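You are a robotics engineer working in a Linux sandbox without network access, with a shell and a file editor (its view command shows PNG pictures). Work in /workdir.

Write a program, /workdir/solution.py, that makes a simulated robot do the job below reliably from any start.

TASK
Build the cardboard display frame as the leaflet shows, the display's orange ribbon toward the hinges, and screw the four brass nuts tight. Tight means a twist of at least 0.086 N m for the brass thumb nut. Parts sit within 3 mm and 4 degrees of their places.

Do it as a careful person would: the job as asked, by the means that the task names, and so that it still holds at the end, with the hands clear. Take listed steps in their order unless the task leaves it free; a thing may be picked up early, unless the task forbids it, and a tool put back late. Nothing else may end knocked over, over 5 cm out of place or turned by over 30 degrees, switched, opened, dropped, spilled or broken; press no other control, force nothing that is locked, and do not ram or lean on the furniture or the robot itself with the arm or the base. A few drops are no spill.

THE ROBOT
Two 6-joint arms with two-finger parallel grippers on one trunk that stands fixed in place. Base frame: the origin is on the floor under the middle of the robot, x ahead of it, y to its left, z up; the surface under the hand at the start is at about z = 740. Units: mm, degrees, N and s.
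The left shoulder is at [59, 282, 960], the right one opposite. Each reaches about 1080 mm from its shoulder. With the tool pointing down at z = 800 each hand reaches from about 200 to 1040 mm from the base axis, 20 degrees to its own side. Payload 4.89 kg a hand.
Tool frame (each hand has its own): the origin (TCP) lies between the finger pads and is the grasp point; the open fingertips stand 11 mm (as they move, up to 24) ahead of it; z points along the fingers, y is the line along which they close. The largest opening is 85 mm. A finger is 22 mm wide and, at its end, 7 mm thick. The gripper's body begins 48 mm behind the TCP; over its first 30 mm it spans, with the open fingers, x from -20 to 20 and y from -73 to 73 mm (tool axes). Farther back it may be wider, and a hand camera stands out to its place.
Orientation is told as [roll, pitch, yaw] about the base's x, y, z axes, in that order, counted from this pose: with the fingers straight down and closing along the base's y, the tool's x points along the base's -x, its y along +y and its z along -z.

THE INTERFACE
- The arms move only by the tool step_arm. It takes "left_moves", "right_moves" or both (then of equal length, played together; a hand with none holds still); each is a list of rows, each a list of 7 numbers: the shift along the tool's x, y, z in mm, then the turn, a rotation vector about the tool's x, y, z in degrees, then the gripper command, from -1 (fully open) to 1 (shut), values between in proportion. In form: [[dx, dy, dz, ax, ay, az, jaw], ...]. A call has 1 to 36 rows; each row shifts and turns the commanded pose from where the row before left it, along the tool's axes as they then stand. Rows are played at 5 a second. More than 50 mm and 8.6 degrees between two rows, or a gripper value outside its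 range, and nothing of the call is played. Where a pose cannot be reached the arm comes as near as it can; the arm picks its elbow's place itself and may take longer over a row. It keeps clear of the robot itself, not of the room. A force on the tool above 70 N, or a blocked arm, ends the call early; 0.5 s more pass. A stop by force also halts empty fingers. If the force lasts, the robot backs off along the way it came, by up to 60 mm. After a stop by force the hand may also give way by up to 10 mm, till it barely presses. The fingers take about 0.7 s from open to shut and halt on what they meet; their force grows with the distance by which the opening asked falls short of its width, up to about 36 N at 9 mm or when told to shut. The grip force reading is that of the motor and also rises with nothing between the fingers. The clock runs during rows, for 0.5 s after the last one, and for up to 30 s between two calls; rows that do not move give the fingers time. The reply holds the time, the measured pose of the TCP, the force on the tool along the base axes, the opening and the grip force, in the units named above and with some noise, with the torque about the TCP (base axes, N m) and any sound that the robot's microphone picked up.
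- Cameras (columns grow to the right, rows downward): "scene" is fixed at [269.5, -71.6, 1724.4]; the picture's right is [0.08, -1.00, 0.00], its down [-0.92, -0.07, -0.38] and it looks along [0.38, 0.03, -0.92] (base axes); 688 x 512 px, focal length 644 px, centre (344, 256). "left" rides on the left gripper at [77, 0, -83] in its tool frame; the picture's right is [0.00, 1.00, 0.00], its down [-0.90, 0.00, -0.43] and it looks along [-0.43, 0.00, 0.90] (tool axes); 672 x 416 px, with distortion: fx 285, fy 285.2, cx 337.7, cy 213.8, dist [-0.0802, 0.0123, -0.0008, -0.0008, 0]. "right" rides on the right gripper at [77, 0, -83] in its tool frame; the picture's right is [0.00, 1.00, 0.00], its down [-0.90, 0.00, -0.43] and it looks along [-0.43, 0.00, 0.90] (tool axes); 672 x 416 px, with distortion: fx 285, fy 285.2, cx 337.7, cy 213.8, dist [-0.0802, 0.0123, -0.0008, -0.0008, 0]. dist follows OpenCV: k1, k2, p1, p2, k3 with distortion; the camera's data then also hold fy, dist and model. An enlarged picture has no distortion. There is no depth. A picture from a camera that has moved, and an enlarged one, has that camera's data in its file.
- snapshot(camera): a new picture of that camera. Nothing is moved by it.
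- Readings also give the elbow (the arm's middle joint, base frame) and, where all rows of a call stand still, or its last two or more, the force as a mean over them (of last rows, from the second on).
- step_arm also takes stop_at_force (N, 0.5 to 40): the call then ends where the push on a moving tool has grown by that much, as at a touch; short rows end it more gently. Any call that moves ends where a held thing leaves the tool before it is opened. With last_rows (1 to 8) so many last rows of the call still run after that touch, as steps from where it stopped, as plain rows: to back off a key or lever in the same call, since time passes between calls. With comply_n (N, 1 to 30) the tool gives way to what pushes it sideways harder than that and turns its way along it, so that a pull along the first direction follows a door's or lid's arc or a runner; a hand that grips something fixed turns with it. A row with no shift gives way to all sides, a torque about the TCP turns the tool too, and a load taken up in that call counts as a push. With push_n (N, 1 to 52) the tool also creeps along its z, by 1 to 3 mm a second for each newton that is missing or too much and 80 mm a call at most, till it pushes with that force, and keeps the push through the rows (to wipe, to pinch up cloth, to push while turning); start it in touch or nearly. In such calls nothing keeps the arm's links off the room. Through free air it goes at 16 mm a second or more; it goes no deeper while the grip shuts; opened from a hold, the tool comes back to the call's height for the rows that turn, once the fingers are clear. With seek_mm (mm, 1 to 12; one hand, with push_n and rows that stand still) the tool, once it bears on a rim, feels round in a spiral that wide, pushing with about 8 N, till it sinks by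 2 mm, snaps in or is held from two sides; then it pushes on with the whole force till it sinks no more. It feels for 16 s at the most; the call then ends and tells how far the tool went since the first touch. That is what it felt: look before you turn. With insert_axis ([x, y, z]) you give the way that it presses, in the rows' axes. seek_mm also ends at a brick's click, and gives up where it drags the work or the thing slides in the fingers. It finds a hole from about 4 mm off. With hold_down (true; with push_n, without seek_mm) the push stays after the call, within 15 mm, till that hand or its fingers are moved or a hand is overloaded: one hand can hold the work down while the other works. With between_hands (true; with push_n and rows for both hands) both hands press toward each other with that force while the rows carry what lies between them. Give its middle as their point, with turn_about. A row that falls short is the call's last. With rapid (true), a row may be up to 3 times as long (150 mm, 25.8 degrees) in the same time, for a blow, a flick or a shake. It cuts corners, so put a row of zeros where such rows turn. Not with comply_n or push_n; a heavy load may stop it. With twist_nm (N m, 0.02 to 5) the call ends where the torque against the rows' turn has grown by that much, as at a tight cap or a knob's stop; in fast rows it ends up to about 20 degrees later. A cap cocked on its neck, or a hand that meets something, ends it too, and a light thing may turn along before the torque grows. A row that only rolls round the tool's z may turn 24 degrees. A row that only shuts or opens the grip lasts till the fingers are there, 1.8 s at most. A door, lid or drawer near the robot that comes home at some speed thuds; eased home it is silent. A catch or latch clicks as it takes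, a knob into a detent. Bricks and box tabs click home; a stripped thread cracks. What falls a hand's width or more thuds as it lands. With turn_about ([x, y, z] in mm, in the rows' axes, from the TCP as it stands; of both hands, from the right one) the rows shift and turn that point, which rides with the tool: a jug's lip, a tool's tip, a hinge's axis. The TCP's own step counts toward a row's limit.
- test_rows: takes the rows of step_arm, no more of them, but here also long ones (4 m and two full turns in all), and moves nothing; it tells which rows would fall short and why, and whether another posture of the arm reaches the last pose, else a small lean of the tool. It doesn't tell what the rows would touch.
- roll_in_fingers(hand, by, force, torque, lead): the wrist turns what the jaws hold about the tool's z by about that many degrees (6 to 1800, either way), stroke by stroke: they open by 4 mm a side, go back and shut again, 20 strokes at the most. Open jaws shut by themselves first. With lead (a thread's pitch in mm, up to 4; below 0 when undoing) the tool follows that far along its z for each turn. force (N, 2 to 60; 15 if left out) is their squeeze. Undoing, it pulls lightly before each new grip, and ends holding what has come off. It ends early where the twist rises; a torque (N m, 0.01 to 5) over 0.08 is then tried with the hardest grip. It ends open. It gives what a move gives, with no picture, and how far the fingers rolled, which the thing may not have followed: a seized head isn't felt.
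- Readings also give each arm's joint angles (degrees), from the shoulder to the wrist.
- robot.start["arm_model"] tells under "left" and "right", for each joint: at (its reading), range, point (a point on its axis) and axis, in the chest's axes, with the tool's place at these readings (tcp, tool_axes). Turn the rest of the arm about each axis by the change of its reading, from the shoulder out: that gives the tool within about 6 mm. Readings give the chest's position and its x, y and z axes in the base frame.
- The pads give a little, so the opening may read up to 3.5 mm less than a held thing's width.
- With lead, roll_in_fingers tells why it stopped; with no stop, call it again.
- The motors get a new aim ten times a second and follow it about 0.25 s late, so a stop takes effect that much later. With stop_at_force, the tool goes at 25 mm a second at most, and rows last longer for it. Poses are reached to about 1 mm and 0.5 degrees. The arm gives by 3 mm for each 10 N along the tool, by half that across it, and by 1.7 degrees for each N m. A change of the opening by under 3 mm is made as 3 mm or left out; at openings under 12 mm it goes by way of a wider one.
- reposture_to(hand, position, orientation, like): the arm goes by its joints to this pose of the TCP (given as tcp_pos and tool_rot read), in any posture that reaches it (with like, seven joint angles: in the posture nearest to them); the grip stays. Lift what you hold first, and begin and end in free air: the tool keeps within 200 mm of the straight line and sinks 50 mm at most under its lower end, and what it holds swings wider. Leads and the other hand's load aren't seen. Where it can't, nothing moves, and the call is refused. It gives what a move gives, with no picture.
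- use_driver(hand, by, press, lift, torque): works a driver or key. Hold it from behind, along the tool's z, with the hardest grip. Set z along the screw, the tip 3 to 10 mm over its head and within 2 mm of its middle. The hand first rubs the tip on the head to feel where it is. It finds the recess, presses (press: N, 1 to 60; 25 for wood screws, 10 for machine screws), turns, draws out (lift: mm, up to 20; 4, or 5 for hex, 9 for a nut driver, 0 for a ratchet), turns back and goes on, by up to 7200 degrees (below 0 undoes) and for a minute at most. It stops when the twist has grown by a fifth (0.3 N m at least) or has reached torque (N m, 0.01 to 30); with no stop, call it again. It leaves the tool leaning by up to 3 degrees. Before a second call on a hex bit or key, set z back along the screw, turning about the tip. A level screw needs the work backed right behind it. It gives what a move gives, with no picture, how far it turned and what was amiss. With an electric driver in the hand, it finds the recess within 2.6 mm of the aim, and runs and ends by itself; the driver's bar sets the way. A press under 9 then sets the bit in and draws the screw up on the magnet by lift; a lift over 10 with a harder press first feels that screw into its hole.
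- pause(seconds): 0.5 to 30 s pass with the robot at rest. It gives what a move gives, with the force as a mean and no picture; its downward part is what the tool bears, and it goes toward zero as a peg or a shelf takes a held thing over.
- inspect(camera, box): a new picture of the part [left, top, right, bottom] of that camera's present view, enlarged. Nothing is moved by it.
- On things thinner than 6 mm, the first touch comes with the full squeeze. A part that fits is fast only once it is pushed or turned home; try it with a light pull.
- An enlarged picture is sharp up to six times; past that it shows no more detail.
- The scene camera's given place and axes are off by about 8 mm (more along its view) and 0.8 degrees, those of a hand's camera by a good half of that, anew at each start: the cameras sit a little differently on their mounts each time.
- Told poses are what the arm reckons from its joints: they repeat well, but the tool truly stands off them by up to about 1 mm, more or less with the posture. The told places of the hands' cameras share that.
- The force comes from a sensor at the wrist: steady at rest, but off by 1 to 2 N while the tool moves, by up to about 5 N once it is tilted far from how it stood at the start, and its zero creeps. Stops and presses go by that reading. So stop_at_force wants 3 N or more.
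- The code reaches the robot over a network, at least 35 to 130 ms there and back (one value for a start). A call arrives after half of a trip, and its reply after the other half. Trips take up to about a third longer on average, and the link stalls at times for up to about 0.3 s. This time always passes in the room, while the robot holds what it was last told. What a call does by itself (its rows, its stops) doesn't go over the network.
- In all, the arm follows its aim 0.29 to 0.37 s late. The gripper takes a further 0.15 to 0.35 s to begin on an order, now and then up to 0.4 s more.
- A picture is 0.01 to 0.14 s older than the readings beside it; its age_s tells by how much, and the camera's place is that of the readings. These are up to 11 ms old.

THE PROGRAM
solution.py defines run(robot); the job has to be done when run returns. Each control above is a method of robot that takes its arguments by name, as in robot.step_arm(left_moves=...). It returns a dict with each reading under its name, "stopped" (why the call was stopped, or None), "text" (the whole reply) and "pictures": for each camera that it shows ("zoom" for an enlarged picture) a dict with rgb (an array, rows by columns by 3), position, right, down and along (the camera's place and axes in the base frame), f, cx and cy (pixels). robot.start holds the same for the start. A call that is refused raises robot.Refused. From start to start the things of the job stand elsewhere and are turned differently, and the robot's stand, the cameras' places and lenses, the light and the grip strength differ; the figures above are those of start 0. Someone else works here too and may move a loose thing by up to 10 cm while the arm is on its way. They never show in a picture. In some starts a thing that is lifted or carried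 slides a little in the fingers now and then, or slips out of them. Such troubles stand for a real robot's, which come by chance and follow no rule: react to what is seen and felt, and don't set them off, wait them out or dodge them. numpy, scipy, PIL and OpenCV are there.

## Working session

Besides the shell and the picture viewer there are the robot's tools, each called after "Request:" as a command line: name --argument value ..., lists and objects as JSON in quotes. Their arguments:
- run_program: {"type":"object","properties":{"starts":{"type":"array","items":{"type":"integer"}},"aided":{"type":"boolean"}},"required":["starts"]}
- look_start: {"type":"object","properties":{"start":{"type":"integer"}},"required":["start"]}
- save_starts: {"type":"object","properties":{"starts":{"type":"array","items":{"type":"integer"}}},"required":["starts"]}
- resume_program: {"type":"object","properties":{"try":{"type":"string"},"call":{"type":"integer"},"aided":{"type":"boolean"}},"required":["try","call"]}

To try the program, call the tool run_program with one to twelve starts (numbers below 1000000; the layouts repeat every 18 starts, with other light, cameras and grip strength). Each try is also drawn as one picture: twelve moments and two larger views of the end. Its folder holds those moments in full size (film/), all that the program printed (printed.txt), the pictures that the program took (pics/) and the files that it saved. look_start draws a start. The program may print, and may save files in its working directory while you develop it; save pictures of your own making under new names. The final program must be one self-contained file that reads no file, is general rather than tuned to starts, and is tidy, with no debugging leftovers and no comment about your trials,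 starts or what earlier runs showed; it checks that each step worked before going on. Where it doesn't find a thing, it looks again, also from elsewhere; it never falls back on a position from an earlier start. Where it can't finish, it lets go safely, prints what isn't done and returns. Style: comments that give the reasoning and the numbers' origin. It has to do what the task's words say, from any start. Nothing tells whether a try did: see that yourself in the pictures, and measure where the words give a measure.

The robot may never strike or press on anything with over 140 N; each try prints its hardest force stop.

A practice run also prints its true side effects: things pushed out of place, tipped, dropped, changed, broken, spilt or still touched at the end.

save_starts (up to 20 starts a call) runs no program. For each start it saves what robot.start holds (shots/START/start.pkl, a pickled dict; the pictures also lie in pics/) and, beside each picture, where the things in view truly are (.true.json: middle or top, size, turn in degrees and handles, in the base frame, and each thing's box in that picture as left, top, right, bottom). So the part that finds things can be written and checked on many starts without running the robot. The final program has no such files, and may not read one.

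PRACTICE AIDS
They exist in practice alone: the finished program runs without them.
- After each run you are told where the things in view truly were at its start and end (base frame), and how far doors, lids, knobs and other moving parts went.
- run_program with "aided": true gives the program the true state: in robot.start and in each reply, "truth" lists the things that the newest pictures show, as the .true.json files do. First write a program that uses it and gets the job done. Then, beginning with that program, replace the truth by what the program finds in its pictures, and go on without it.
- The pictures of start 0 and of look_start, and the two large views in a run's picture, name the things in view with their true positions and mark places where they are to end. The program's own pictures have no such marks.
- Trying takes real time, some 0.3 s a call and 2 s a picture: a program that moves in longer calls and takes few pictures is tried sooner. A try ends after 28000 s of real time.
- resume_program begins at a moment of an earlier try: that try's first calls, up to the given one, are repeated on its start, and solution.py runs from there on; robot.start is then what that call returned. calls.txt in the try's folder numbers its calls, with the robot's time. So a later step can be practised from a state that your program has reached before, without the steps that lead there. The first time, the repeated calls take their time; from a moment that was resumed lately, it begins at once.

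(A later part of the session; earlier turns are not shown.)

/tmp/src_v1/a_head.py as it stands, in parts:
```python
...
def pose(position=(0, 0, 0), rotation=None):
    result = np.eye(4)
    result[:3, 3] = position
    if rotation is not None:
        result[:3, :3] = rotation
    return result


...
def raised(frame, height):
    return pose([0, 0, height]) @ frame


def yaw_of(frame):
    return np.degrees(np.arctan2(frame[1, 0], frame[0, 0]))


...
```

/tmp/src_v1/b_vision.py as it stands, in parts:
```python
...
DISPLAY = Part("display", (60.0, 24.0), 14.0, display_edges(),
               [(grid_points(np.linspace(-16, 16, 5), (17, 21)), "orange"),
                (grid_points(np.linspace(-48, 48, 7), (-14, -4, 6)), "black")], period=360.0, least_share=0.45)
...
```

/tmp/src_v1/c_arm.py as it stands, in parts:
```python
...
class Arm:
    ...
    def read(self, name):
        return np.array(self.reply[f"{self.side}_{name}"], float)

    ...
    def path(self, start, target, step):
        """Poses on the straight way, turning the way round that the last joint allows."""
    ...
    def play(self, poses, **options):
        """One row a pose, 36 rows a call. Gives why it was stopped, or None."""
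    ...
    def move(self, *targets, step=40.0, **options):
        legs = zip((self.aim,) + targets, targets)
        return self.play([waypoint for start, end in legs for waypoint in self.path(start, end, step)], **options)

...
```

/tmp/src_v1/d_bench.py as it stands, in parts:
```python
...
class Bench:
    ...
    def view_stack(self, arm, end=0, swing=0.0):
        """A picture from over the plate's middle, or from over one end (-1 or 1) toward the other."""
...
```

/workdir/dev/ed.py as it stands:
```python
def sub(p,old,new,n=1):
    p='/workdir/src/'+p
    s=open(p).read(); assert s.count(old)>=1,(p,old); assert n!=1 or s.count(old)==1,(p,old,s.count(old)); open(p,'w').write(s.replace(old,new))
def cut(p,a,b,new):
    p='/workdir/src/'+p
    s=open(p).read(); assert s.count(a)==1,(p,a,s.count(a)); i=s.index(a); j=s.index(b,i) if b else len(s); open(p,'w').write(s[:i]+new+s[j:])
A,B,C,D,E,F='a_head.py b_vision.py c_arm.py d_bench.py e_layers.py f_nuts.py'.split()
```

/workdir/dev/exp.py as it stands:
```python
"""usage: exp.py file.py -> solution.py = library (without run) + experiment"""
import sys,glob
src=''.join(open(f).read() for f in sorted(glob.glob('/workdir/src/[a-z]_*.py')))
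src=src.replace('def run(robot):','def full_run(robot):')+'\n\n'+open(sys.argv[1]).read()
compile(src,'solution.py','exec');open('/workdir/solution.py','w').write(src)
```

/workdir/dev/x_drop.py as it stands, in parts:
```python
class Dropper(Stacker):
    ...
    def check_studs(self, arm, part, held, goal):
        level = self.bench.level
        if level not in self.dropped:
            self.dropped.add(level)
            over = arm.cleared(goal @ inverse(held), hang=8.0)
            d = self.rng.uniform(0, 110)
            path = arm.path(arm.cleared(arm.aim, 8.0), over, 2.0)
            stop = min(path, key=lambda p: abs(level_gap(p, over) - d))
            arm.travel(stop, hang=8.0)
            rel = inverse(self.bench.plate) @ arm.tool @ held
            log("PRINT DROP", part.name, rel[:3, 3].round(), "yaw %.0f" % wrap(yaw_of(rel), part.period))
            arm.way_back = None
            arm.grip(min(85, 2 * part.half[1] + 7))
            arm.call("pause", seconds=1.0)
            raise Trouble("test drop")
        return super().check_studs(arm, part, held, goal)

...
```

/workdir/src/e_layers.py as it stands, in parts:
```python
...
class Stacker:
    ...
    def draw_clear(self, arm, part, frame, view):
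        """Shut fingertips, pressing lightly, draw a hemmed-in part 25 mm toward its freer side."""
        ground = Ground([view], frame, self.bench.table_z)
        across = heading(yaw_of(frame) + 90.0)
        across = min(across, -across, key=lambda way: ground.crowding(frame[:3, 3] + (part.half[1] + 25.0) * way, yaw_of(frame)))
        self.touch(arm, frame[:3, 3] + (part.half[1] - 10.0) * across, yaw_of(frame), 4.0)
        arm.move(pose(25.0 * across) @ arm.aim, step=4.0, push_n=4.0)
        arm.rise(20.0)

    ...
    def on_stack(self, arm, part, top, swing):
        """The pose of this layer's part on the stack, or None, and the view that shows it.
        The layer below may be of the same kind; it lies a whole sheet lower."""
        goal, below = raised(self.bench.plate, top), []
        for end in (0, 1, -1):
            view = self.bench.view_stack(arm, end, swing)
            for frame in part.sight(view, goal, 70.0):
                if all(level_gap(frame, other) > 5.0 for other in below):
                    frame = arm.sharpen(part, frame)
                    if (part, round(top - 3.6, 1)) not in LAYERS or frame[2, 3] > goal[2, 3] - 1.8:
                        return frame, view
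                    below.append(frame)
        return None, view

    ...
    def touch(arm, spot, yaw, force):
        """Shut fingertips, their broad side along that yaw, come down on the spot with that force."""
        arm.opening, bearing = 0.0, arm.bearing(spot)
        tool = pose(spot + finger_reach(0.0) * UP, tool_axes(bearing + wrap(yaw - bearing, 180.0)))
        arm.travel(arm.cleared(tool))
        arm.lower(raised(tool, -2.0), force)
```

Request:
resume_program --try "055_start601" --call 346 --aided true

```text
start 601: the program ran to its end; ended at 522 s after 15 calls; force stops 0; side effects: none; picture: runs/056_start601/film.png
truly, at the start (base frame, mm): oak back plate middle [730.0, 33.0, 756.0], turned -37.0 degrees; brown spacer sheet middle [516.0, 92.0, 754.0], turned -44.0 degrees; brown spacer sheet middle [930.0, -32.0, 754.0], turned -48.0 degrees; white frame sheet middle [849.0, -107.0, 754.0], turned -49.0 degrees; white frame sheet middle [595.0, 169.0, 754.0], turned -44.0 degrees; green bezel sheet middle [673.0, 246.0, 754.0], turned -45.0 degrees; display panel middle [811.0, 139.0, 747.0], turned -37.0 degrees; brass thumb nut middle [654.0, -118.0, 746.0], turned -140.0 degrees; brass thumb nut middle [711.0, -154.0, 746.0], turned -45.0 degrees; brass thumb nut middle [547.0, -44.0, 746.0], turned -76.0 degrees; brass thumb nut middle [581.0, -72.0, 746.0], turned 152.0 degrees; sheet rest middle [595.0, 169.0, 746.0], turned -45.0 degrees; mailer left front ear middle [939.0, -390.0, 741.0], turned to -0.0 degrees (shut 90.0, open 0.0); mailer left inner wall middle [945.0, -273.0, 741.0], turned to 0.0 degrees (shut 90.0, open 0.0); mailer left wall top middle [969.0, -297.0, 741.0], turned to 0.0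 degrees (shut 90.0, open 0.0); peg strip middle [658.0, -42.0, 747.0], turned -45.0 degrees
truly, at the end (base frame, mm): oak back plate middle [730.0, 33.0, 756.0], turned -37.0 degrees; brown spacer sheet middle [726.0, 27.0, 752.0], turned -38.0 degrees; brown spacer sheet middle [726.0, 27.0, 749.0], turned -38.0 degrees; white frame sheet middle [849.0, -107.0, 754.0], turned -50.0 degrees; white frame sheet middle [595.0, 169.0, 754.0], turned -45.0 degrees; green bezel sheet middle [673.0, 246.0, 754.0], turned -45.0 degrees; display panel middle [798.0, 121.0, 747.0], turned -38.0 degrees; brass thumb nut middle [654.0, -118.0, 746.0], turned -140.0 degrees; brass thumb nut middle [711.0, -154.0, 746.0], turned -45.0 degrees; brass thumb nut middle [547.0, -44.0, 746.0], turned -76.0 degrees; brass thumb nut middle [581.0, -72.0, 746.0], turned 152.0 degrees; frame leaflet middle [910.0, 258.0, 873.0], turned -44.0 degrees; sheet rest middle [595.0, 169.0, 746.0], turned -45.0 degrees; sheet rest middle [889.0, -69.0, 746.0], turned -47.0 degrees; peg strip middle [658.0, -42.0, 747.0], turned -45.0 degrees; jumper box middle [1071.0, -114.0, 748.0], turned -49.0 degrees
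truly, parts that move: mailer left front ear turns from 90 (shut) to 0 (open) degrees: -0 at the start, -0 to -0 on the way, -0 at the end; mailer left inner wall turns from 90 (shut) to 0 (open) degrees: 0 at the start, 0 to 0 on the way, 0 at the end; mailer left wall top turns from 90 (shut) to 0 (open) degrees: 0 at the start, 0 to 0 on the way, 0 at the end; mailer left outer wall turns from 90 (shut) to 0 (open) degrees: -0 at the start, -0 to -0 on the way, -0 at the end
[769.7, 87.2, 786.9] [-0.6, -0.2, 0.1] None
   display [[770.0, 87.0, 747.0]]
[769.7, 87.7, 777.6] [-0.1, -0.4, 0.7] stopped in row 3 (right hand): the force on the tool changed by as much as was asked; the commanded pose now lies on the row's line, as far along as the tool got
[778.6, 98.5, 777.6] [0.1, -1.8, 3.1] None
[778.9, 97.9, 785.9] [-0.1, -0.2, -0.6] None
   display [[779.0, 97.0, 747.0]]
[778.8, 98.1, 777.5] [0.3, -0.4, 1.2] stopped in row 3 (right hand): the force on the tool changed by as much as was asked; the commanded pose now lies on the row's line, as far along as the tool got
[787.7, 109.6, 777.4] [-1.5, -2.6, 7.3] None
[787.3, 109.7, 783.2] [-0.2, -0.4, -0.2] None
   display [[788.0, 109.0, 747.0]]
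[787.4, 109.5, 777.5] [-0.1, -0.2, 0.9] stopped in row 3 (right hand): the force on the tool changed by as much as was asked; the commanded pose now lies on the row's line, as far along as the tool got
[797.5, 121.2, 777.6] [-0.8, -2.4, 9.7] None
[797.3, 121.6, 781.5] [-0.1, -0.3, -0.1] None
   display [[798.0, 121.0, 747.0]]
```

```bash
cd /workdir; cat > /tmp/e.py <<'EOF'
exec(open('/workdir/dev/ed.py').read())
sub(E,'''        """Shut fingertips, pressing lightly, draw a hemmed-in part 25 mm toward its freer side."""''',
'''        """Shut fingertips draw a hemmed-in part 25 mm toward its freer side. They press with 5 N on the
        display's middle, where it cannot tip, or on a sheet's bar; five rows let the push build up."""''')
sub(E,'''        self.touch(arm, frame[:3, 3] + (part.half[1] - 10.0) * across, yaw_of(frame), 4.0)
        arm.move(pose(25.0 * across) @ arm.aim, step=4.0, push_n=4.0)
''','''        self.touch(arm, frame[:3, 3] + (0.0 if part is DISPLAY else 30.0) * across, yaw_of(frame), 4.0)
        arm.play([arm.aim] * 5 + arm.path(arm.aim, pose(25.0 * across) @ arm.aim, 2.0), push_n=5.0)
''')
sub(E,'''        goal, below = raised(self.bench.plate, top), []
        for end in (0, 1, -1):
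            view = self.bench.view_stack(arm, end, swing)
''','''        goal = raised(self.bench.plate, top)
        for end in (0, 1, -1):
            view, below = self.bench.view_stack(arm, end, swing), []
''')
EOF
python /tmp/e.py; sed -i 's/d = self.rng.uniform(0, 110)/d = self.rng.uniform(35, 85) if part is DISPLAY else self.rng.uniform(0, 160)/' dev/x_drop.py; python dev/exp.py dev/x_drop.py
```

```text
(no output)
```

Request:
run_program --starts '[612,613,614,615,616,617,623,626,629]'

```text
start 612: the program ran to its end; ended at 1467 s after 1023 calls; force stops 0; side effects: none; picture: runs/057_start612/film.png
truly, at the start (base frame, mm): oak back plate middle [609.0, 59.0, 756.0], turned -46.0 degrees; brown spacer sheet middle [417.0, 120.0, 754.0], turned -44.0 degrees; brown spacer sheet middle [837.0, 38.0, 754.0], turned -41.0 degrees; white frame sheet middle [767.0, -47.0, 754.0], turned -42.0 degrees; white frame sheet middle [495.0, 198.0, 754.0], turned -44.0 degrees; green bezel sheet middle [651.0, 231.0, 751.0], turned -35.0 degrees; display panel middle [627.0, -181.0, 747.0], turned 171.0 degrees; brass thumb nut middle [540.0, 353.0, 746.0], turned 153.0 degrees; brass thumb nut middle [526.0, -104.0, 746.0], turned 105.0 degrees; brass thumb nut middle [669.0, -103.0, 746.0], turned -126.0 degrees; brass thumb nut middle [737.0, 123.0, 746.0], turned -85.0 degrees; frame leaflet middle [865.0, 291.0, 873.0], turned -44.0 degrees; sheet rest middle [495.0, 198.0, 746.0], turned -45.0 degrees; peg strip middle [552.0, -7.0, 747.0], turned -45.0 degrees; sheet rest middle [802.0, -5.0, 746.0], turned -40.0 degrees
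truly, at the end (base frame, mm): oak back plate middle [608.0, 58.0, 756.0], turned -43.0 degrees; brown spacer sheet middle [603.0, 52.0, 749.0], turned -43.0 degrees; brown spacer sheet middle [603.0, 53.0, 752.0], turned -43.0 degrees; white frame sheet middle [603.0, 52.0, 756.0], turned -43.0 degrees; white frame sheet middle [603.0, 53.0, 759.0], turned -44.0 degrees; green bezel sheet middle [603.0, 53.0, 763.0], turned -43.0 degrees; display panel middle [603.0, 53.0, 754.0], turned -44.0 degrees; brass thumb nut middle [540.0, 353.0, 746.0], turned 153.0 degrees; brass thumb nut middle [526.0, -104.0, 746.0], turned 105.0 degrees; brass thumb nut middle [669.0, -103.0, 746.0], turned -126.0 degrees; brass thumb nut middle [737.0, 123.0, 746.0], turned -85.0 degrees; sheet rest middle [506.0, 209.0, 746.0], turned -44.0 degrees
truly, parts that move: mailer left inner wall turns from 90 (shut) to 0 (open) degrees: 0 at the start, 0 to 0 on the way, 0 at the end; mailer left wall top turns from 90 (shut) to 0 (open) degrees: 0 at the start, 0 to 0 on the way, 0 at the end; mailer left front ear turns from 90 (shut) to 0 (open) degrees: -0 at the start, -0 to -0 on the way, -0 at the end
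The brown spacer lies partly on the plate.
The brown spacer lies partly on the plate.
The brown spacer lies partly on the plate.
The brown spacer lies partly on the plate.
The display lies amiss on the stack.
The white frame lies partly on the plate.
The white frame lies partly on the plate.
The green bezel lies partly on the plate.
level 6

start 613: the program ran to its end; ended at 1311 s after 981 calls; force stops 0; side effects: none; picture: runs/057_start613/film.png
truly, at the start (base frame, mm): oak back plate middle [665.0, 36.0, 756.0], turned -28.0 degrees; brown spacer sheet middle [453.0, 85.0, 754.0], turned -43.0 degrees; brown spacer sheet middle [781.0, -123.0, 754.0], turned -39.0 degrees; white frame sheet middle [713.0, -210.0, 754.0], turned -40.0 degrees; white frame sheet middle [530.0, 163.0, 754.0], turned -44.0 degrees; green bezel sheet middle [608.0, 240.0, 754.0], turned -45.0 degrees; display panel middle [855.0, 46.0, 747.0], turned 139.0 degrees; brass thumb nut middle [735.0, 103.0, 746.0], turned 146.0 degrees; brass thumb nut middle [578.0, -82.0, 746.0], turned 42.0 degrees; brass thumb nut middle [521.0, -76.0, 746.0], turned -151.0 degrees; brass thumb nut middle [726.0, 165.0, 746.0], turned -103.0 degrees; peg strip middle [587.0, -42.0, 747.0], turned -45.0 degrees; sheet rest middle [747.0, -166.0, 746.0], turned -38.0 degrees; sheet rest middle [530.0, 163.0, 746.0], turned -45.0 degrees; frame leaflet middle [885.0, 243.0, 873.0], turned -42.0 degrees; mailer left inner wall middle [874.0, -273.0, 741.0], turned to 0.0 degrees (shut 90.0, open 0.0)
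truly, at the end (base frame, mm): oak back plate middle [664.0, 35.0, 756.0], turned -29.0 degrees; brown spacer sheet middle [660.0, 28.0, 749.0], turned -29.0 degrees; brown spacer sheet middle [660.0, 28.0, 752.0], turned -29.0 degrees; white frame sheet middle [660.0, 28.0, 756.0], turned -29.0 degrees; white frame sheet middle [660.0, 28.0, 759.0], turned -29.0 degrees; green bezel sheet middle [660.0, 27.0, 763.0], turned -29.0 degrees; display panel middle [660.0, 28.0, 754.0], turned -29.0 degrees; brass thumb nut middle [749.0, 131.0, 746.0], turned 170.0 degrees; brass thumb nut middle [578.0, -82.0, 746.0], turned 42.0 degrees; brass thumb nut middle [521.0, -76.0, 746.0], turned -151.0 degrees; brass thumb nut middle [726.0, 165.0, 746.0], turned -103.0 degrees; sheet rest middle [530.0, 163.0, 746.0], turned -45.0 degrees
truly, parts that move: mailer left inner wall turns from 90 (shut) to 0 (open) degrees: 0 at the start, 0 to 0 on the way, 0 at the end; mailer left wall top turns from 90 (shut) to 0 (open) degrees: 0 at the start, 0 to 0 on the way, 0 at the end; mailer left outer wall turns from 90 (shut) to 0 (open) degrees: -0 at the start, -0 to -0 on the way, -0 at the end
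The brown spacer lies partly on the plate.
The brown spacer lies partly on the plate.
The display lies amiss on the stack.
The display lies amiss on the stack.
The display lies amiss on the stack.
The display lies amiss on the stack.
The display lies amiss on the stack.
The white frame lies partly on the plate.
The white frame lies partly on the plate.
The green bezel lies partly on the plate.
level 6

start 614: the program ran to its end; ended at 1149 s after 866 calls; force stops 0; side effects: none; picture: runs/057_start614/film.png
truly, at the start (base frame, mm): oak back plate middle [665.0, -120.0, 756.0], turned -43.0 degrees; brown spacer sheet middle [461.0, -44.0, 754.0], turned -47.0 degrees; brown spacer sheet middle [849.0, -206.0, 754.0], turned -41.0 degrees; white frame sheet middle [778.0, -291.0, 754.0], turned -42.0 degrees; white frame sheet middle [544.0, 28.0, 754.0], turned -48.0 degrees; green bezel sheet middle [627.0, 101.0, 754.0], turned -48.0 degrees; display panel middle [749.0, -6.0, 747.0], turned -19.0 degrees; brass thumb nut middle [634.0, -223.0, 754.0], turned 126.0 degrees; brass thumb nut middle [636.0, -323.0, 746.0], turned -16.0 degrees; brass thumb nut middle [651.0, -287.0, 746.0], turned -31.0 degrees; brass thumb nut middle [491.0, -187.0, 746.0], turned -136.0 degrees; sheet rest middle [544.0, 28.0, 746.0], turned -49.0 degrees; frame leaflet middle [886.0, 104.0, 873.0], turned -47.0 degrees; peg strip middle [575.0, -185.0, 747.0], turned -40.0 degrees; mailer left inner wall middle [874.0, -414.0, 741.0], turned to 0.0 degrees (shut 90.0, open 0.0); mailer left front ear middle [869.0, -532.0, 741.0], turned to -0.0 degrees (shut 90.0, open 0.0)
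truly, at the end (base frame, mm): oak back plate middle [662.0, -120.0, 756.0], turned -42.0 degrees; brown spacer sheet middle [656.0, -127.0, 752.0], turned -42.0 degrees; brown spacer sheet middle [657.0, -126.0, 749.0], turned -42.0 degrees; white frame sheet middle [657.0, -126.0, 756.0], turned -42.0 degrees; white frame sheet middle [657.0, -127.0, 759.0], turned -42.0 degrees; green bezel sheet middle [657.0, -126.0, 763.0], turned -42.0 degrees; display panel middle [657.0, -127.0, 754.0], turned -42.0 degrees; brass thumb nut middle [634.0, -223.0, 754.0], turned 126.0 degrees; brass thumb nut middle [636.0, -323.0, 746.0], turned -16.0 degrees; brass thumb nut middle [651.0, -287.0, 746.0], turned -31.0 degrees; brass thumb nut middle [491.0, -187.0, 746.0], turned -136.0 degrees; door middle [475.0, 758.0, 999.0], turned to 0.0 degrees (shut 0.0, open 100.0); peg strip middle [575.0, -185.0, 747.0], turned -40.0 degrees
truly, parts that move: mailer left inner wall turns from 90 (shut) to 0 (open) degrees: 0 at the start, 0 to 0 on the way, 0 at the end; mailer left front ear turns from 90 (shut) to 0 (open) degrees: -0 at the start, -0 to -0 on the way, -0 at the end; door turns from 0 (shut) to 100 (open) degrees: 0 at the start, 0 to 0 on the way, 0 at the end; mailer left wall top turns from 90 (shut) to 0 (open) degrees: 0 at the start, 0 to 0 on the way, 0 at the end
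The brown spacer lies partly on the plate.
The brown spacer lies partly on the plate.
The white frame lies partly on the plate.
The white frame lies partly on the plate.
The white frame lies amiss on the stack.
The green bezel lies partly on the plate.
level 6

start 615: the program ran to its end; ended at 973 s after 717 calls; force stops 0; side effects: none; picture: runs/057_start615/film.png
truly, at the start (base frame, mm): oak back plate middle [721.0, 32.0, 756.0], turned -43.0 degrees; brown spacer sheet middle [523.0, 85.0, 754.0], turned -44.0 degrees; brown spacer sheet middle [902.0, -60.0, 754.0], turned -46.0 degrees; white frame sheet middle [824.0, -138.0, 754.0], turned -47.0 degrees; white frame sheet middle [601.0, 163.0, 754.0], turned -44.0 degrees; green bezel sheet middle [679.0, 240.0, 754.0], turned -45.0 degrees; display panel middle [797.0, 112.0, 747.0], turned -43.0 degrees; brass thumb nut middle [624.0, -90.0, 746.0], turned -107.0 degrees; brass thumb nut middle [921.0, 59.0, 746.0], turned -93.0 degrees; brass thumb nut middle [697.0, -148.0, 746.0], turned 146.0 degrees; brass thumb nut middle [678.0, -188.0, 746.0], turned -58.0 degrees; peg strip middle [658.0, -42.0, 747.0], turned -45.0 degrees; sheet rest middle [601.0, 163.0, 746.0], turned -45.0 degrees; sheet rest middle [863.0, -99.0, 746.0], turned -45.0 degrees
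truly, at the end (base frame, mm): oak back plate middle [721.0, 32.0, 756.0], turned -43.0 degrees; brown spacer sheet middle [715.0, 26.0, 749.0], turned -43.0 degrees; brown spacer sheet middle [716.0, 26.0, 752.0], turned -43.0 degrees; white frame sheet middle [715.0, 26.0, 756.0], turned -43.0 degrees; white frame sheet middle [715.0, 26.0, 759.0], turned -43.0 degrees; green bezel sheet middle [716.0, 26.0, 763.0], turned -43.0 degrees; display panel middle [716.0, 26.0, 754.0], turned -43.0 degrees; brass thumb nut middle [624.0, -90.0, 746.0], turned -107.0 degrees; brass thumb nut middle [921.0, 59.0, 746.0], turned -93.0 degrees; brass thumb nut middle [697.0, -148.0, 746.0], turned 146.0 degrees; brass thumb nut middle [678.0, -188.0, 746.0], turned -58.0 degrees; sheet rest middle [601.0, 163.0, 746.0], turned -45.0 degrees
truly, parts that move: mailer left inner wall turns from 90 (shut) to 0 (open) degrees: 0 at the start, 0 to 0 on the way, 0 at the end; mailer left wall top turns from 90 (shut) to 0 (open) degrees: 0 at the start, 0 to 0 on the way, 0 at the end
The brown spacer lies partly on the plate.
The brown spacer lies partly on the plate.
The display lies amiss on the stack.
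The display lies amiss on the stack.
The white frame lies partly on the plate.
The white frame lies partly on the plate.
The green bezel lies partly on the plate.
level 6

start 616: the program ran to its end; ended at 938 s after 702 calls; force stops 0; side effects: none; picture: runs/057_start616/film.png
truly, at the start (base frame, mm): oak back plate middle [628.0, -64.0, 756.0], turned -44.0 degrees; brown spacer sheet middle [426.0, -8.0, 754.0], turned -47.0 degrees; brown spacer sheet middle [837.0, -128.0, 754.0], turned -41.0 degrees; white frame sheet middle [766.0, -211.0, 754.0], turned -42.0 degrees; white frame sheet middle [509.0, 65.0, 754.0], turned -47.0 degrees; green bezel sheet middle [591.0, 138.0, 754.0], turned -48.0 degrees; display panel middle [725.0, 6.0, 747.0], turned -54.0 degrees; brass thumb nut middle [479.0, -165.0, 746.0], turned -100.0 degrees; brass thumb nut middle [394.0, -105.0, 746.0], turned -57.0 degrees; brass thumb nut middle [712.0, -272.0, 746.0], turned -60.0 degrees; brass thumb nut middle [624.0, -311.0, 746.0], turned -87.0 degrees; frame leaflet middle [826.0, 136.0, 873.0], turned -46.0 degrees; sheet rest middle [509.0, 65.0, 746.0], turned -48.0 degrees; peg strip middle [552.0, -148.0, 747.0], turned -45.0 degrees; mailer left inner wall middle [839.0, -379.0, 741.0], turned to 0.0 degrees (shut 90.0, open 0.0); mailer left front ear middle [833.0, -496.0, 741.0], turned to -0.0 degrees (shut 90.0, open 0.0)
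truly, at the end (base frame, mm): oak back plate middle [628.0, -64.0, 756.0], turned -44.0 degrees; brown spacer sheet middle [623.0, -70.0, 749.0], turned -44.0 degrees; brown spacer sheet middle [623.0, -70.0, 752.0], turned -44.0 degrees; white frame sheet middle [623.0, -70.0, 759.0], turned -44.0 degrees; white frame sheet middle [623.0, -69.0, 756.0], turned -44.0 degrees; green bezel sheet middle [623.0, -69.0, 763.0], turned -43.0 degrees; display panel middle [623.0, -70.0, 754.0], turned -44.0 degrees; brass thumb nut middle [479.0, -165.0, 746.0], turned -100.0 degrees; brass thumb nut middle [394.0, -105.0, 746.0], turned -57.0 degrees; brass thumb nut middle [712.0, -272.0, 746.0], turned -60.0 degrees; brass thumb nut middle [624.0, -311.0, 746.0], turned -87.0 degrees; door middle [440.0, 793.0, 999.0], turned to 0.0 degrees (shut 0.0, open 100.0); peg strip middle [552.0, -148.0, 747.0], turned -45.0 degrees
truly, parts that move: mailer left inner wall turns from 90 (shut) to 0 (open) degrees: 0 at the start, 0 to 0 on the way, 0 at the end; mailer left front ear turns from 90 (shut) to 0 (open) degrees: -0 at the start, -0 to -0 on the way, -0 at the end; door turns from 0 (shut) to 100 (open) degrees: 0 at the start, 0 to 0 on the way, 0 at the end; mailer left wall top turns from 90 (shut) to 0 (open) degrees: 0 at the start, 0 to 0 on the way, 0 at the end; mailer left outer wall turns from 90 (shut) to 0 (open) degrees: -0 at the start, -0 to -0 on the way, -0 at the end
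The brown spacer lies partly on the plate.
The brown spacer lies partly on the plate.
The white frame lies partly on the plate.
The white frame lies amiss on the stack.
The green bezel lies partly on the plate.
The green bezel lies amiss on the stack.
level 6

start 617: the program ran to its end; ended at 861 s after 652 calls; force stops 0; side effects: none; picture: runs/057_start617/film.png
truly, at the start (base frame, mm): oak back plate middle [661.0, 52.0, 756.0], turned -45.0 degrees; brown spacer sheet middle [453.0, 85.0, 754.0], turned -44.0 degrees; brown spacer sheet middle [831.0, -60.0, 754.0], turned -46.0 degrees; white frame sheet middle [753.0, -138.0, 754.0], turned -47.0 degrees; white frame sheet middle [530.0, 163.0, 754.0], turned -44.0 degrees; green bezel sheet middle [608.0, 240.0, 754.0], turned -45.0 degrees; display panel middle [753.0, 109.0, 747.0], turned -36.0 degrees; brass thumb nut middle [369.0, 75.0, 746.0], turned -40.0 degrees; brass thumb nut middle [663.0, -208.0, 746.0], turned -57.0 degrees; brass thumb nut middle [633.0, -114.0, 748.0], turned -98.0 degrees; brass thumb nut middle [914.0, -43.0, 746.0], turned -109.0 degrees; frame leaflet middle [889.0, 249.0, 873.0], turned -43.0 degrees; mailer left front ear middle [869.0, -390.0, 741.0], turned to -0.0 degrees (shut 90.0, open 0.0); mailer left inner wall middle [874.0, -273.0, 741.0], turned to 0.0 degrees (shut 90.0, open 0.0); mailer left wall top middle [898.0, -297.0, 741.0], turned to 0.0 degrees (shut 90.0, open 0.0); sheet rest middle [792.0, -99.0, 746.0], turned -45.0 degrees
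truly, at the end (base frame, mm): oak back plate middle [662.0, 53.0, 756.0], turned -45.0 degrees; brown spacer sheet middle [657.0, 47.0, 752.0], turned -45.0 degrees; brown spacer sheet middle [657.0, 47.0, 749.0], turned -45.0 degrees; white frame sheet middle [656.0, 46.0, 756.0], turned -45.0 degrees; white frame sheet middle [656.0, 47.0, 759.0], turned -45.0 degrees; green bezel sheet middle [656.0, 47.0, 763.0], turned -45.0 degrees; display panel middle [656.0, 47.0, 754.0], turned -45.0 degrees; brass thumb nut middle [369.0, 75.0, 746.0], turned -40.0 degrees; brass thumb nut middle [663.0, -208.0, 746.0], turned -57.0 degrees; brass thumb nut middle [633.0, -114.0, 748.0], turned -98.0 degrees; brass thumb nut middle [914.0, -43.0, 746.0], turned -109.0 degrees; sheet rest middle [530.0, 163.0, 746.0], turned -45.0 degrees
truly, parts that move: mailer left front ear turns from 90 (shut) to 0 (open) degrees: -0 at the start, -0 to -0 on the way, -0 at the end; mailer left inner wall turns from 90 (shut) to 0 (open) degrees: 0 at the start, 0 to 0 on the way, 0 at the end; mailer left wall top turns from 90 (shut) to 0 (open) degrees: 0 at the start, 0 to 0 on the way, 0 at the end; mailer left outer wall turns from 90 (shut) to 0 (open) degrees: -0 at the start, -0 to -0 on the way, -0 at the end
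The brown spacer lies partly on the plate.
The brown spacer lies partly on the plate.
The brown spacer lies partly on the plate.
The display lies amiss on the stack.
The white frame lies partly on the plate.
The white frame lies partly on the plate.
level 6

start 623: the program ran to its end; ended at 1045 s after 807 calls; force stops 0; side effects: none; picture: runs/057_start623/film.png
truly, at the start (base frame, mm): oak back plate middle [645.0, 102.0, 756.0], turned -41.0 degrees; brown spacer sheet middle [434.0, 147.0, 754.0], turned -44.0 degrees; brown spacer sheet middle [840.0, 10.0, 754.0], turned -44.0 degrees; white frame sheet middle [765.0, -70.0, 754.0], turned -45.0 degrees; white frame sheet middle [512.0, 224.0, 754.0], turned -45.0 degrees; green bezel sheet middle [702.0, 231.0, 755.0], turned -51.0 degrees; display panel middle [735.0, 177.0, 747.0], turned -42.0 degrees; brass thumb nut middle [645.0, 330.0, 746.0], turned 32.0 degrees; brass thumb nut middle [840.0, 143.0, 746.0], turned -45.0 degrees; brass thumb nut middle [582.0, -11.0, 754.0], turned 100.0 degrees; brass thumb nut middle [685.0, -107.0, 746.0], turned 40.0 degrees; sheet rest middle [512.0, 224.0, 746.0], turned -46.0 degrees; peg strip middle [543.0, 5.0, 747.0], turned -29.0 degrees; sheet rest middle [802.0, -30.0, 746.0], turned -43.0 degrees
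truly, at the end (base frame, mm): oak back plate middle [645.0, 101.0, 756.0], turned -41.0 degrees; brown spacer sheet middle [640.0, 95.0, 749.0], turned -41.0 degrees; brown spacer sheet middle [640.0, 95.0, 752.0], turned -41.0 degrees; white frame sheet middle [641.0, 95.0, 756.0], turned -41.0 degrees; white frame sheet middle [640.0, 95.0, 759.0], turned -41.0 degrees; green bezel sheet middle [640.0, 95.0, 763.0], turned -41.0 degrees; display panel middle [640.0, 95.0, 754.0], turned -41.0 degrees; brass thumb nut middle [645.0, 330.0, 746.0], turned 32.0 degrees; brass thumb nut middle [840.0, 143.0, 746.0], turned -45.0 degrees; brass thumb nut middle [582.0, -11.0, 754.0], turned 100.0 degrees; brass thumb nut middle [685.0, -107.0, 746.0], turned 40.0 degrees; sheet rest middle [512.0, 224.0, 746.0], turned -46.0 degrees
truly, parts that move: mailer left inner wall turns from 90 (shut) to 0 (open) degrees: 0 at the start, 0 to 0 on the way, 0 at the end; mailer left wall top turns from 90 (shut) to 0 (open) degrees: 0 at the start, 0 to 0 on the way, 0 at the end
The brown spacer lies partly on the plate.
The brown spacer lies partly on the plate.
The display is not to be seen; it may lie under another part.
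The white frame lies partly on the plate.
The white frame lies partly on the plate.
The green bezel lies partly on the plate.
level 6

start 626: the program ran to its end; ended at 883 s after 649 calls; force stops 0; side effects: none; picture: runs/057_start626/film.png
truly, at the start (base frame, mm): oak back plate middle [655.0, -30.0, 756.0], turned -51.0 degrees; brown spacer sheet middle [435.0, 7.0, 754.0], turned -44.0 degrees; brown spacer sheet middle [821.0, -137.0, 754.0], turned -49.0 degrees; white frame sheet middle [739.0, -210.0, 754.0], turned -50.0 degrees; white frame sheet middle [513.0, 84.0, 754.0], turned -44.0 degrees; green bezel sheet middle [592.0, 161.0, 754.0], turned -45.0 degrees; display panel middle [737.0, 56.0, 747.0], turned 114.0 degrees; brass thumb nut middle [616.0, -148.0, 754.0], turned -151.0 degrees; brass thumb nut middle [843.0, -58.0, 746.0], turned -10.0 degrees; brass thumb nut middle [527.0, -182.0, 746.0], turned -36.0 degrees; brass thumb nut middle [614.0, -220.0, 746.0], turned -128.0 degrees; peg strip middle [587.0, -113.0, 747.0], turned -45.0 degrees; sheet rest middle [513.0, 84.0, 746.0], turned -45.0 degrees; sheet rest middle [780.0, -173.0, 746.0], turned -48.0 degrees; frame leaflet middle [955.0, 109.0, 873.0], turned -52.0 degrees
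truly, at the end (base frame, mm): oak back plate middle [655.0, -30.0, 756.0], turned -51.0 degrees; brown spacer sheet middle [649.0, -35.0, 752.0], turned -51.0 degrees; brown spacer sheet middle [649.0, -35.0, 749.0], turned -51.0 degrees; white frame sheet middle [650.0, -35.0, 756.0], turned -52.0 degrees; white frame sheet middle [649.0, -35.0, 759.0], turned -51.0 degrees; green bezel sheet middle [649.0, -35.0, 763.0], turned -51.0 degrees; display panel middle [649.0, -35.0, 754.0], turned -51.0 degrees; brass thumb nut middle [616.0, -148.0, 754.0], turned -151.0 degrees; brass thumb nut middle [843.0, -58.0, 746.0], turned -10.0 degrees; brass thumb nut middle [527.0, -182.0, 746.0], turned -36.0 degrees; brass thumb nut middle [614.0, -220.0, 746.0], turned -128.0 degrees; door middle [475.0, 829.0, 999.0], turned to 0.0 degrees (shut 0.0, open 100.0)
truly, parts that move: door turns from 0 (shut) to 100 (open) degrees: 0 at the start, 0 to 0 on the way, 0 at the end; mailer left inner wall turns from 90 (shut) to 0 (open) degrees: 0 at the start, 0 to 0 on the way, 0 at the end; mailer left wall top turns from 90 (shut) to 0 (open) degrees: 0 at the start, 0 to 0 on the way, 0 at the end
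The brown spacer lies partly on the plate.
The white frame lies partly on the plate.
The white frame lies partly on the plate.
The green bezel lies partly on the plate.
level 6

start 629: the program ran to its end; ended at 1005 s after 755 calls; force stops 0; side effects: none; picture: runs/057_start629/film.png
truly, at the start (base frame, mm): oak back plate middle [686.0, 42.0, 756.0], turned -44.0 degrees; brown spacer sheet middle [488.0, 120.0, 754.0], turned -44.0 degrees; brown spacer sheet middle [874.0, -31.0, 754.0], turned -44.0 degrees; white frame sheet middle [799.0, -111.0, 754.0], turned -45.0 degrees; white frame sheet middle [566.0, 198.0, 754.0], turned -44.0 degrees; green bezel sheet middle [643.0, 276.0, 754.0], turned -45.0 degrees; display panel middle [751.0, 128.0, 747.0], turned -38.0 degrees; brass thumb nut middle [823.0, 143.0, 746.0], turned -87.0 degrees; brass thumb nut middle [543.0, 10.0, 746.0], turned 136.0 degrees; brass thumb nut middle [576.0, -109.0, 746.0], turned 145.0 degrees; brass thumb nut middle [692.0, -113.0, 746.0], turned -139.0 degrees; sheet rest middle [566.0, 198.0, 746.0], turned -45.0 degrees; peg strip middle [622.0, -7.0, 747.0], turned -45.0 degrees; frame leaflet middle [934.0, 254.0, 873.0], turned -48.0 degrees
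truly, at the end (base frame, mm): oak back plate middle [686.0, 42.0, 756.0], turned -44.0 degrees; brown spacer sheet middle [680.0, 37.0, 752.0], turned -44.0 degrees; brown spacer sheet middle [680.0, 36.0, 749.0], turned -44.0 degrees; white frame sheet middle [680.0, 36.0, 756.0], turned -44.0 degrees; white frame sheet middle [680.0, 36.0, 759.0], turned -44.0 degrees; green bezel sheet middle [680.0, 36.0, 763.0], turned -44.0 degrees; display panel middle [680.0, 36.0, 754.0], turned -44.0 degrees; brass thumb nut middle [823.0, 143.0, 746.0], turned -87.0 degrees; brass thumb nut middle [543.0, 10.0, 746.0], turned 136.0 degrees; brass thumb nut middle [576.0, -109.0, 746.0], turned 145.0 degrees; brass thumb nut middle [692.0, -113.0, 746.0], turned -139.0 degrees; sheet rest middle [565.0, 198.0, 746.0], turned -45.0 degrees
truly, parts that move: mailer left inner wall turns from 90 (shut) to 0 (open) degrees: 0 at the start, 0 to 0 on the way, 0 at the end; mailer left wall top turns from 90 (shut) to 0 (open) degrees: 0 at the start, 0 to 0 on the way, 0 at the end
The brown spacer lies partly on the plate.
The brown spacer lies partly on the plate.
The white frame lies partly on the plate.
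The white frame lies partly on the plate.
The green bezel lies partly on the plate.
The green bezel lies amiss on the stack.
The green bezel lies amiss on the stack.
The green bezel lies amiss on the stack.
level 6
```

```bash
cd /workdir; cat runs/057_*/log.txt | grep "Noticed" | grep -v "test drop" | sed 's/^[0-9/]* //; s/\[[^]]*\]//; s/row [0-9]*//; s/[0-9.]* mm//' | cut -c1-120 | sort | uniq -c | sort -rn; f(){ sed -n "/DROP $2/,/check $2.*True/p" runs/057_start$1/log.txt | grep "PRINT\|check\|sighted\|over [lr]\|lowered" | grep -v "test drop" | head -${3:-24} | cut -c1-140; }; echo 613; f 613 display 30; echo 629; f 629 "green bezel" 22
```

```text
      6 PRINT Noticed: the display is no longer where it was seen.
      5 PRINT Noticed: the fingers found no free place on the green bezel.
      4 PRINT Noticed: the fingers closed to , not on the green bezel.
      3 PRINT Noticed: the fingers closed to , not on the display.
      3 PRINT Noticed: the brown spacer is not in the hand as it was.
      3 PRINT Noticed: stopped in  (right hand): the held thing left the tool; the commanded pose is now the measured one.
      2 PRINT Noticed: the fingers found no free place on the display.
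      2 PRINT Noticed: the fingers found no free place on the brown spacer.
      1 PRINT Noticed: the right hand did not get to  (stopped in  (right hand): the held thing left the tool; the commanded pos
      1 PRINT Noticed: the left hand did not get to  (stopped in  (left hand): the held thing left the tool; the commanded pose 
      1 PRINT Noticed: the fingers found no free place on the white frame.
613
397/113 PRINT DROP display [57. 36. 63.] yaw 59
418/119 check display [[21.97, 58.97, 39.78], [20.14, 57.34, 27.51], [21.57, 61.14, 30.21], [19.74, 59.51, 17.94]] False
418/119 PRINT The display lies amiss on the stack.
425/120 PRINT Noticed: the display is no longer where it was seen.
425/120 TROUBLE in check
442/126 check display [[21.49, 59.88, 37.52], [19.79, 58.39, 25.78], [21.11, 61.92, 28.21], [19.41, 60.43, 16.47]] False
442/126 PRINT The display lies amiss on the stack.
449/127 PRINT Noticed: the display is no longer where it was seen.
449/127 TROUBLE in check
465/133 check display [[20.92, 61.28, 34.93], [19.35, 59.94, 23.77], [20.56, 63.13, 25.82], [18.99, 61.79, 14.67]] False
465/133 PRINT The display lies amiss on the stack.
473/134 PRINT Noticed: the display is no longer where it was seen.
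473/134 TROUBLE in check
488/140 check display [[21.54, 59.99, 37.6], [19.82, 58.51, 25.87], [21.15, 62.03, 28.13], [19.43, 60.55, 16.4]] False
488/140 PRINT The display lies amiss on the stack.
496/141 PRINT Noticed: the display is no longer where it was seen.
496/141 TROUBLE in check
520/144 check: absent display
538/157 sighted display [709.9   92.88 754.95] yaw -29.57 tilt 0.17
541/158    over right [709.63  92.72 754.87] yaw -29.58 tilt 0.11 grasp [ 0.   0.  14.5] yaw 180.00 tilt 180.00
549/158 PRINT Noticed: stopped in row 3 (right hand): the held thing left the tool; the commanded pose is now the measured one.
576/161 check: absent display
598/174 sighted display [708.61  90.65 754.41] yaw -28.52 tilt 0.08
600/175    over right [708.67  90.47 754.7 ] yaw -28.49 tilt 0.15 grasp [-0.   0.  14.5] yaw -0.00 tilt 180.00
608/175 PRINT Noticed: the fingers closed to 43.6 mm, not on the display.
621/180 check display [[10.69, 70.69, 4.22], [10.82, 70.39, -1.12], [10.69, 70.45, 4.93], [10.82, 70.15, -0.41]] False
621/180 PRINT The display lies amiss on the stack.
625/181    over right [706.43  86.08 754.87] yaw -28.68 tilt 0.20 grasp [ 0.   0.  14.5] yaw 180.00 tilt 180.00
634/182    over right [706.71  86.25 754.96] yaw -28.68 tilt 0.29 grasp [-22.   -0.   14.5] yaw 180.00 tilt 180.00
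646/183    over right [706.63  86.18 755.  ] yaw -28.68 tilt 0.18 grasp [22.  -0.  14.5] yaw -0.00 tilt 180.00
629
816/233 PRINT DROP green bezel [-35.  26.  66.] yaw -0
832/234 sighted green bezel [673.86  81.36 762.43] yaw 136.59 tilt 18.58
832/234 PRINT The green bezel lies partly on the plate.
841/235 sighted green bezel [674.18  81.41 762.24] yaw 136.53 tilt 18.56
844/236    over right [673.72  81.24 762.03] yaw 136.55 tilt 18.55 grasp [-0.    0.   10.73] yaw -0.00 tilt 180.00
850/236 PRINT Noticed: the fingers closed to 73.3 mm, not on the green bezel.
860/239 check green bezel [[-34.89, 29.7, 2.26], [-34.54, 25.96, -21.59], [-35.58, 33.51, 16.35], [-35.23, 29.77, -7.5]] False
860/239 PRINT The green bezel lies amiss on the stack.
870/240 sighted green bezel [675.31  82.49 762.1 ] yaw 137.15 tilt 18.75
873/241    over left [675.63  82.54 762.11] yaw 137.11 tilt 18.58 grasp [ 0.    0.   10.73] yaw 180.00 tilt 180.00
878/241 PRINT Noticed: the fingers closed to 72.2 mm, not on the green bezel.
878/241 TROUBLE in check
891/244 check green bezel [[-35.16, 26.74, 2.37], [-35.26, 23.11, -21.17], [-35.94, 31.61, 17.08], [-36.04, 27.97, -6.47]] False
891/244 PRINT The green bezel lies amiss on the stack.
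901/245 sighted green bezel [674.08  81.14 762.33] yaw 137.43 tilt 18.60
904/246    over right [673.9   80.83 762.23] yaw 137.47 tilt 18.66 grasp [ 0.    0.   10.73] yaw 180.00 tilt 180.00
910/246 PRINT Noticed: the fingers closed to 74.9 mm, not on the green bezel.
910/246 TROUBLE in check
923/249 check green bezel [[-34.85, 26.47, 1.92], [-35.13, 22.81, -21.71], [-35.64, 31.74, 16.63], [-35.93, 28.07, -7.0]] False
923/249 PRINT The green bezel lies amiss on the stack.
932/250 sighted green bezel [673.62  80.84 762.26] yaw 137.67 tilt 18.54
936/251    over left [673.6   81.03 762.18] yaw 137.69 tilt 18.46 grasp [-0.    0.   10.73] yaw -0.00 tilt 180.00
```

```bash
cd /workdir; g(){ sed -n "/DROP $2/,/check $2.*True/p" runs/$1/log.txt | grep "PRINT\|over [lr]" | grep -v "test drop\|lies" | head -${3:-24} | sed 's/ grasp \[\s*/ g[/; s/\] yaw [-0-9.]* tilt 1[678].*/]/' | cut -c1-110; }; for d in runs/05[57]_*; do n=$(grep -c "not on the green\|free place on the green" $d/log.txt); [ $n -gt 0 ] && { echo "== $d"; g $(basename $d) "green bezel" 22; }; done; grep -l "free place on the brown\|free place on the white" runs/057*/log.txt
```

```text
== runs/055_start604
872/239 PRINT DROP green bezel [-28. -14.  66.] yaw 0
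900/242    over right [694.08  35.5  764.85] yaw 135.78 tilt 0.17 g[-0.    0.   10.73]
907/242 PRINT Noticed: the fingers closed to 74.9 mm, not on the green bezel.
== runs/057_start612
885/243 PRINT DROP green bezel [-43.  74.  66.] yaw 4
909/246    over left [631.43 141.7  753.34] yaw 139.61 tilt 4.79 g[0.   0.   5.73]
916/247    over left [631.67 141.9  753.51] yaw 139.51 tilt 4.36 g[-22.    -0.     5.73]
928/248    over left [631.68 141.7  753.38] yaw 139.47 tilt 2.09 g[22.   -0.    5.73]
947/249 PRINT Noticed: the fingers found no free place on the green bezel.
993/266    over right [632.85 143.72 753.52] yaw 139.68 tilt 2.00 g[-0.    0.    5.73]
1006/267    over right [633.   143.68 753.47] yaw 139.64 tilt 2.10 g[-22.    -0.     5.73]
1018/268    over right [633.05 143.5  753.31] yaw 139.67 tilt 1.96 g[22.   -0.    5.73]
1045/269 PRINT Noticed: the fingers found no free place on the green bezel.
1095/286    over right [632.11 144.86 753.39] yaw 138.78 tilt 2.07 g[0.   0.   5.73]
1102/287    over right [632.07 145.13 753.37] yaw 138.76 tilt 2.11 g[-22.    -0.     5.73]
1114/288    over right [632.17 144.79 753.31] yaw 138.81 tilt 2.02 g[22.   -0.    5.73]
1134/289 PRINT Noticed: the fingers found no free place on the green bezel.
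1178/306    over left [633.34 146.95 753.36] yaw 136.69 tilt 2.19 g[-0.    0.    5.73]
1187/307    over left [633.38 147.   753.17] yaw 136.68 tilt 2.14 g[22.   -0.    5.73]
1198/308    over left [632.95 147.36 753.41] yaw 136.60 tilt 2.02 g[-22.    -0.     5.73]
1221/309 PRINT Noticed: the fingers found no free place on the green bezel.
1268/326    over left [634.88 147.79 753.09] yaw 136.55 tilt 2.01 g[0.   0.   5.73]
1277/327    over left [634.89 147.86 753.36] yaw 136.55 tilt 2.00 g[-22.    -0.     5.73]
1289/328    over left [634.72 147.94 753.14] yaw 136.58 tilt 2.13 g[22.   -0.    5.73]
1309/329 PRINT Noticed: the fingers found no free place on the green bezel.
1353/346    over right [636.45 151.56 753.17] yaw 135.47 tilt 2.14 g[-0.    0.    5.73]
== runs/057_start616
811/228 PRINT DROP green bezel [-29.  22.  65.] yaw -1
834/231    over right [618.07 -32.61 763.59] yaw 137.18 tilt 19.09 g[-0.    0.   10.73]
841/231 PRINT Noticed: the fingers closed to 72.4 mm, not on the green bezel.
861/236    over right [620.46 -31.01 762.76] yaw 137.47 tilt 19.17 g[0.    0.   10.73]
903/252    over left [425.64  -6.8  755.2 ] yaw 133.39 tilt 0.08 g[-0.    0.    5.73]
== runs/057_start629
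816/233 PRINT DROP green bezel [-35.  26.  66.] yaw -0
844/236    over right [673.72  81.24 762.03]
850/236 PRINT Noticed: the fingers closed to 73.3 mm, not on the green bezel.
873/241    over left [675.63  82.54 762.11]
878/241 PRINT Noticed: the fingers closed to 72.2 mm, not on the green bezel.
904/246    over right [673.9   80.83 762.23]
910/246 PRINT Noticed: the fingers closed to 74.9 mm, not on the green bezel.
936/251    over left [673.6   81.03 762.18]
973/267    over left [487.6  119.69 755.07] yaw 136.62 tilt 0.18 g[-0.    0.    5.73]
runs/057_start614/log.txt
runs/057_start629/log.txt
```

```bash
cd /workdir; ls; wc -l src/*; ls dev; ls tries 2>/dev/null | tail -5
```

```text
dev
log.txt
pics
runs
shots
solution.py
src
src_old
start0
view
   119 src/a_head.py
   535 src/b_vision.py
   289 src/c_arm.py
   235 src/d_bench.py
   321 src/e_layers.py
   416 src/f_nuts.py
  1915 total
ba1.py
build.py
col.py
common.py
corr.json
dbg.py
e1.py
e10.py
e2.py
e3.py
e4.py
e5.py
e6.py
e7.py
e8.py
e9.py
ed.py
exp.py
final_v1.py
lay.py
lf.py
lib0.py
meas.py
mkres.py
mont.py
names.py
nutcases.json
nutcases.pkl
plans
reg.sh
replay.py
res.py
spots.pkl
sum.sh
t1.py
t10.py
t11.py
t12.py
t13.py
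t14.py
t15.py
t16.py
t17.py
t18.py
t19.py
t2.py
t3.py
t4.py
t5.py
t6.py
t7.py
t8.py
t9.py
t_scene.py
x1.py
x_audit.py
x_audit2.py
x_drag.py
x_drop.py
```

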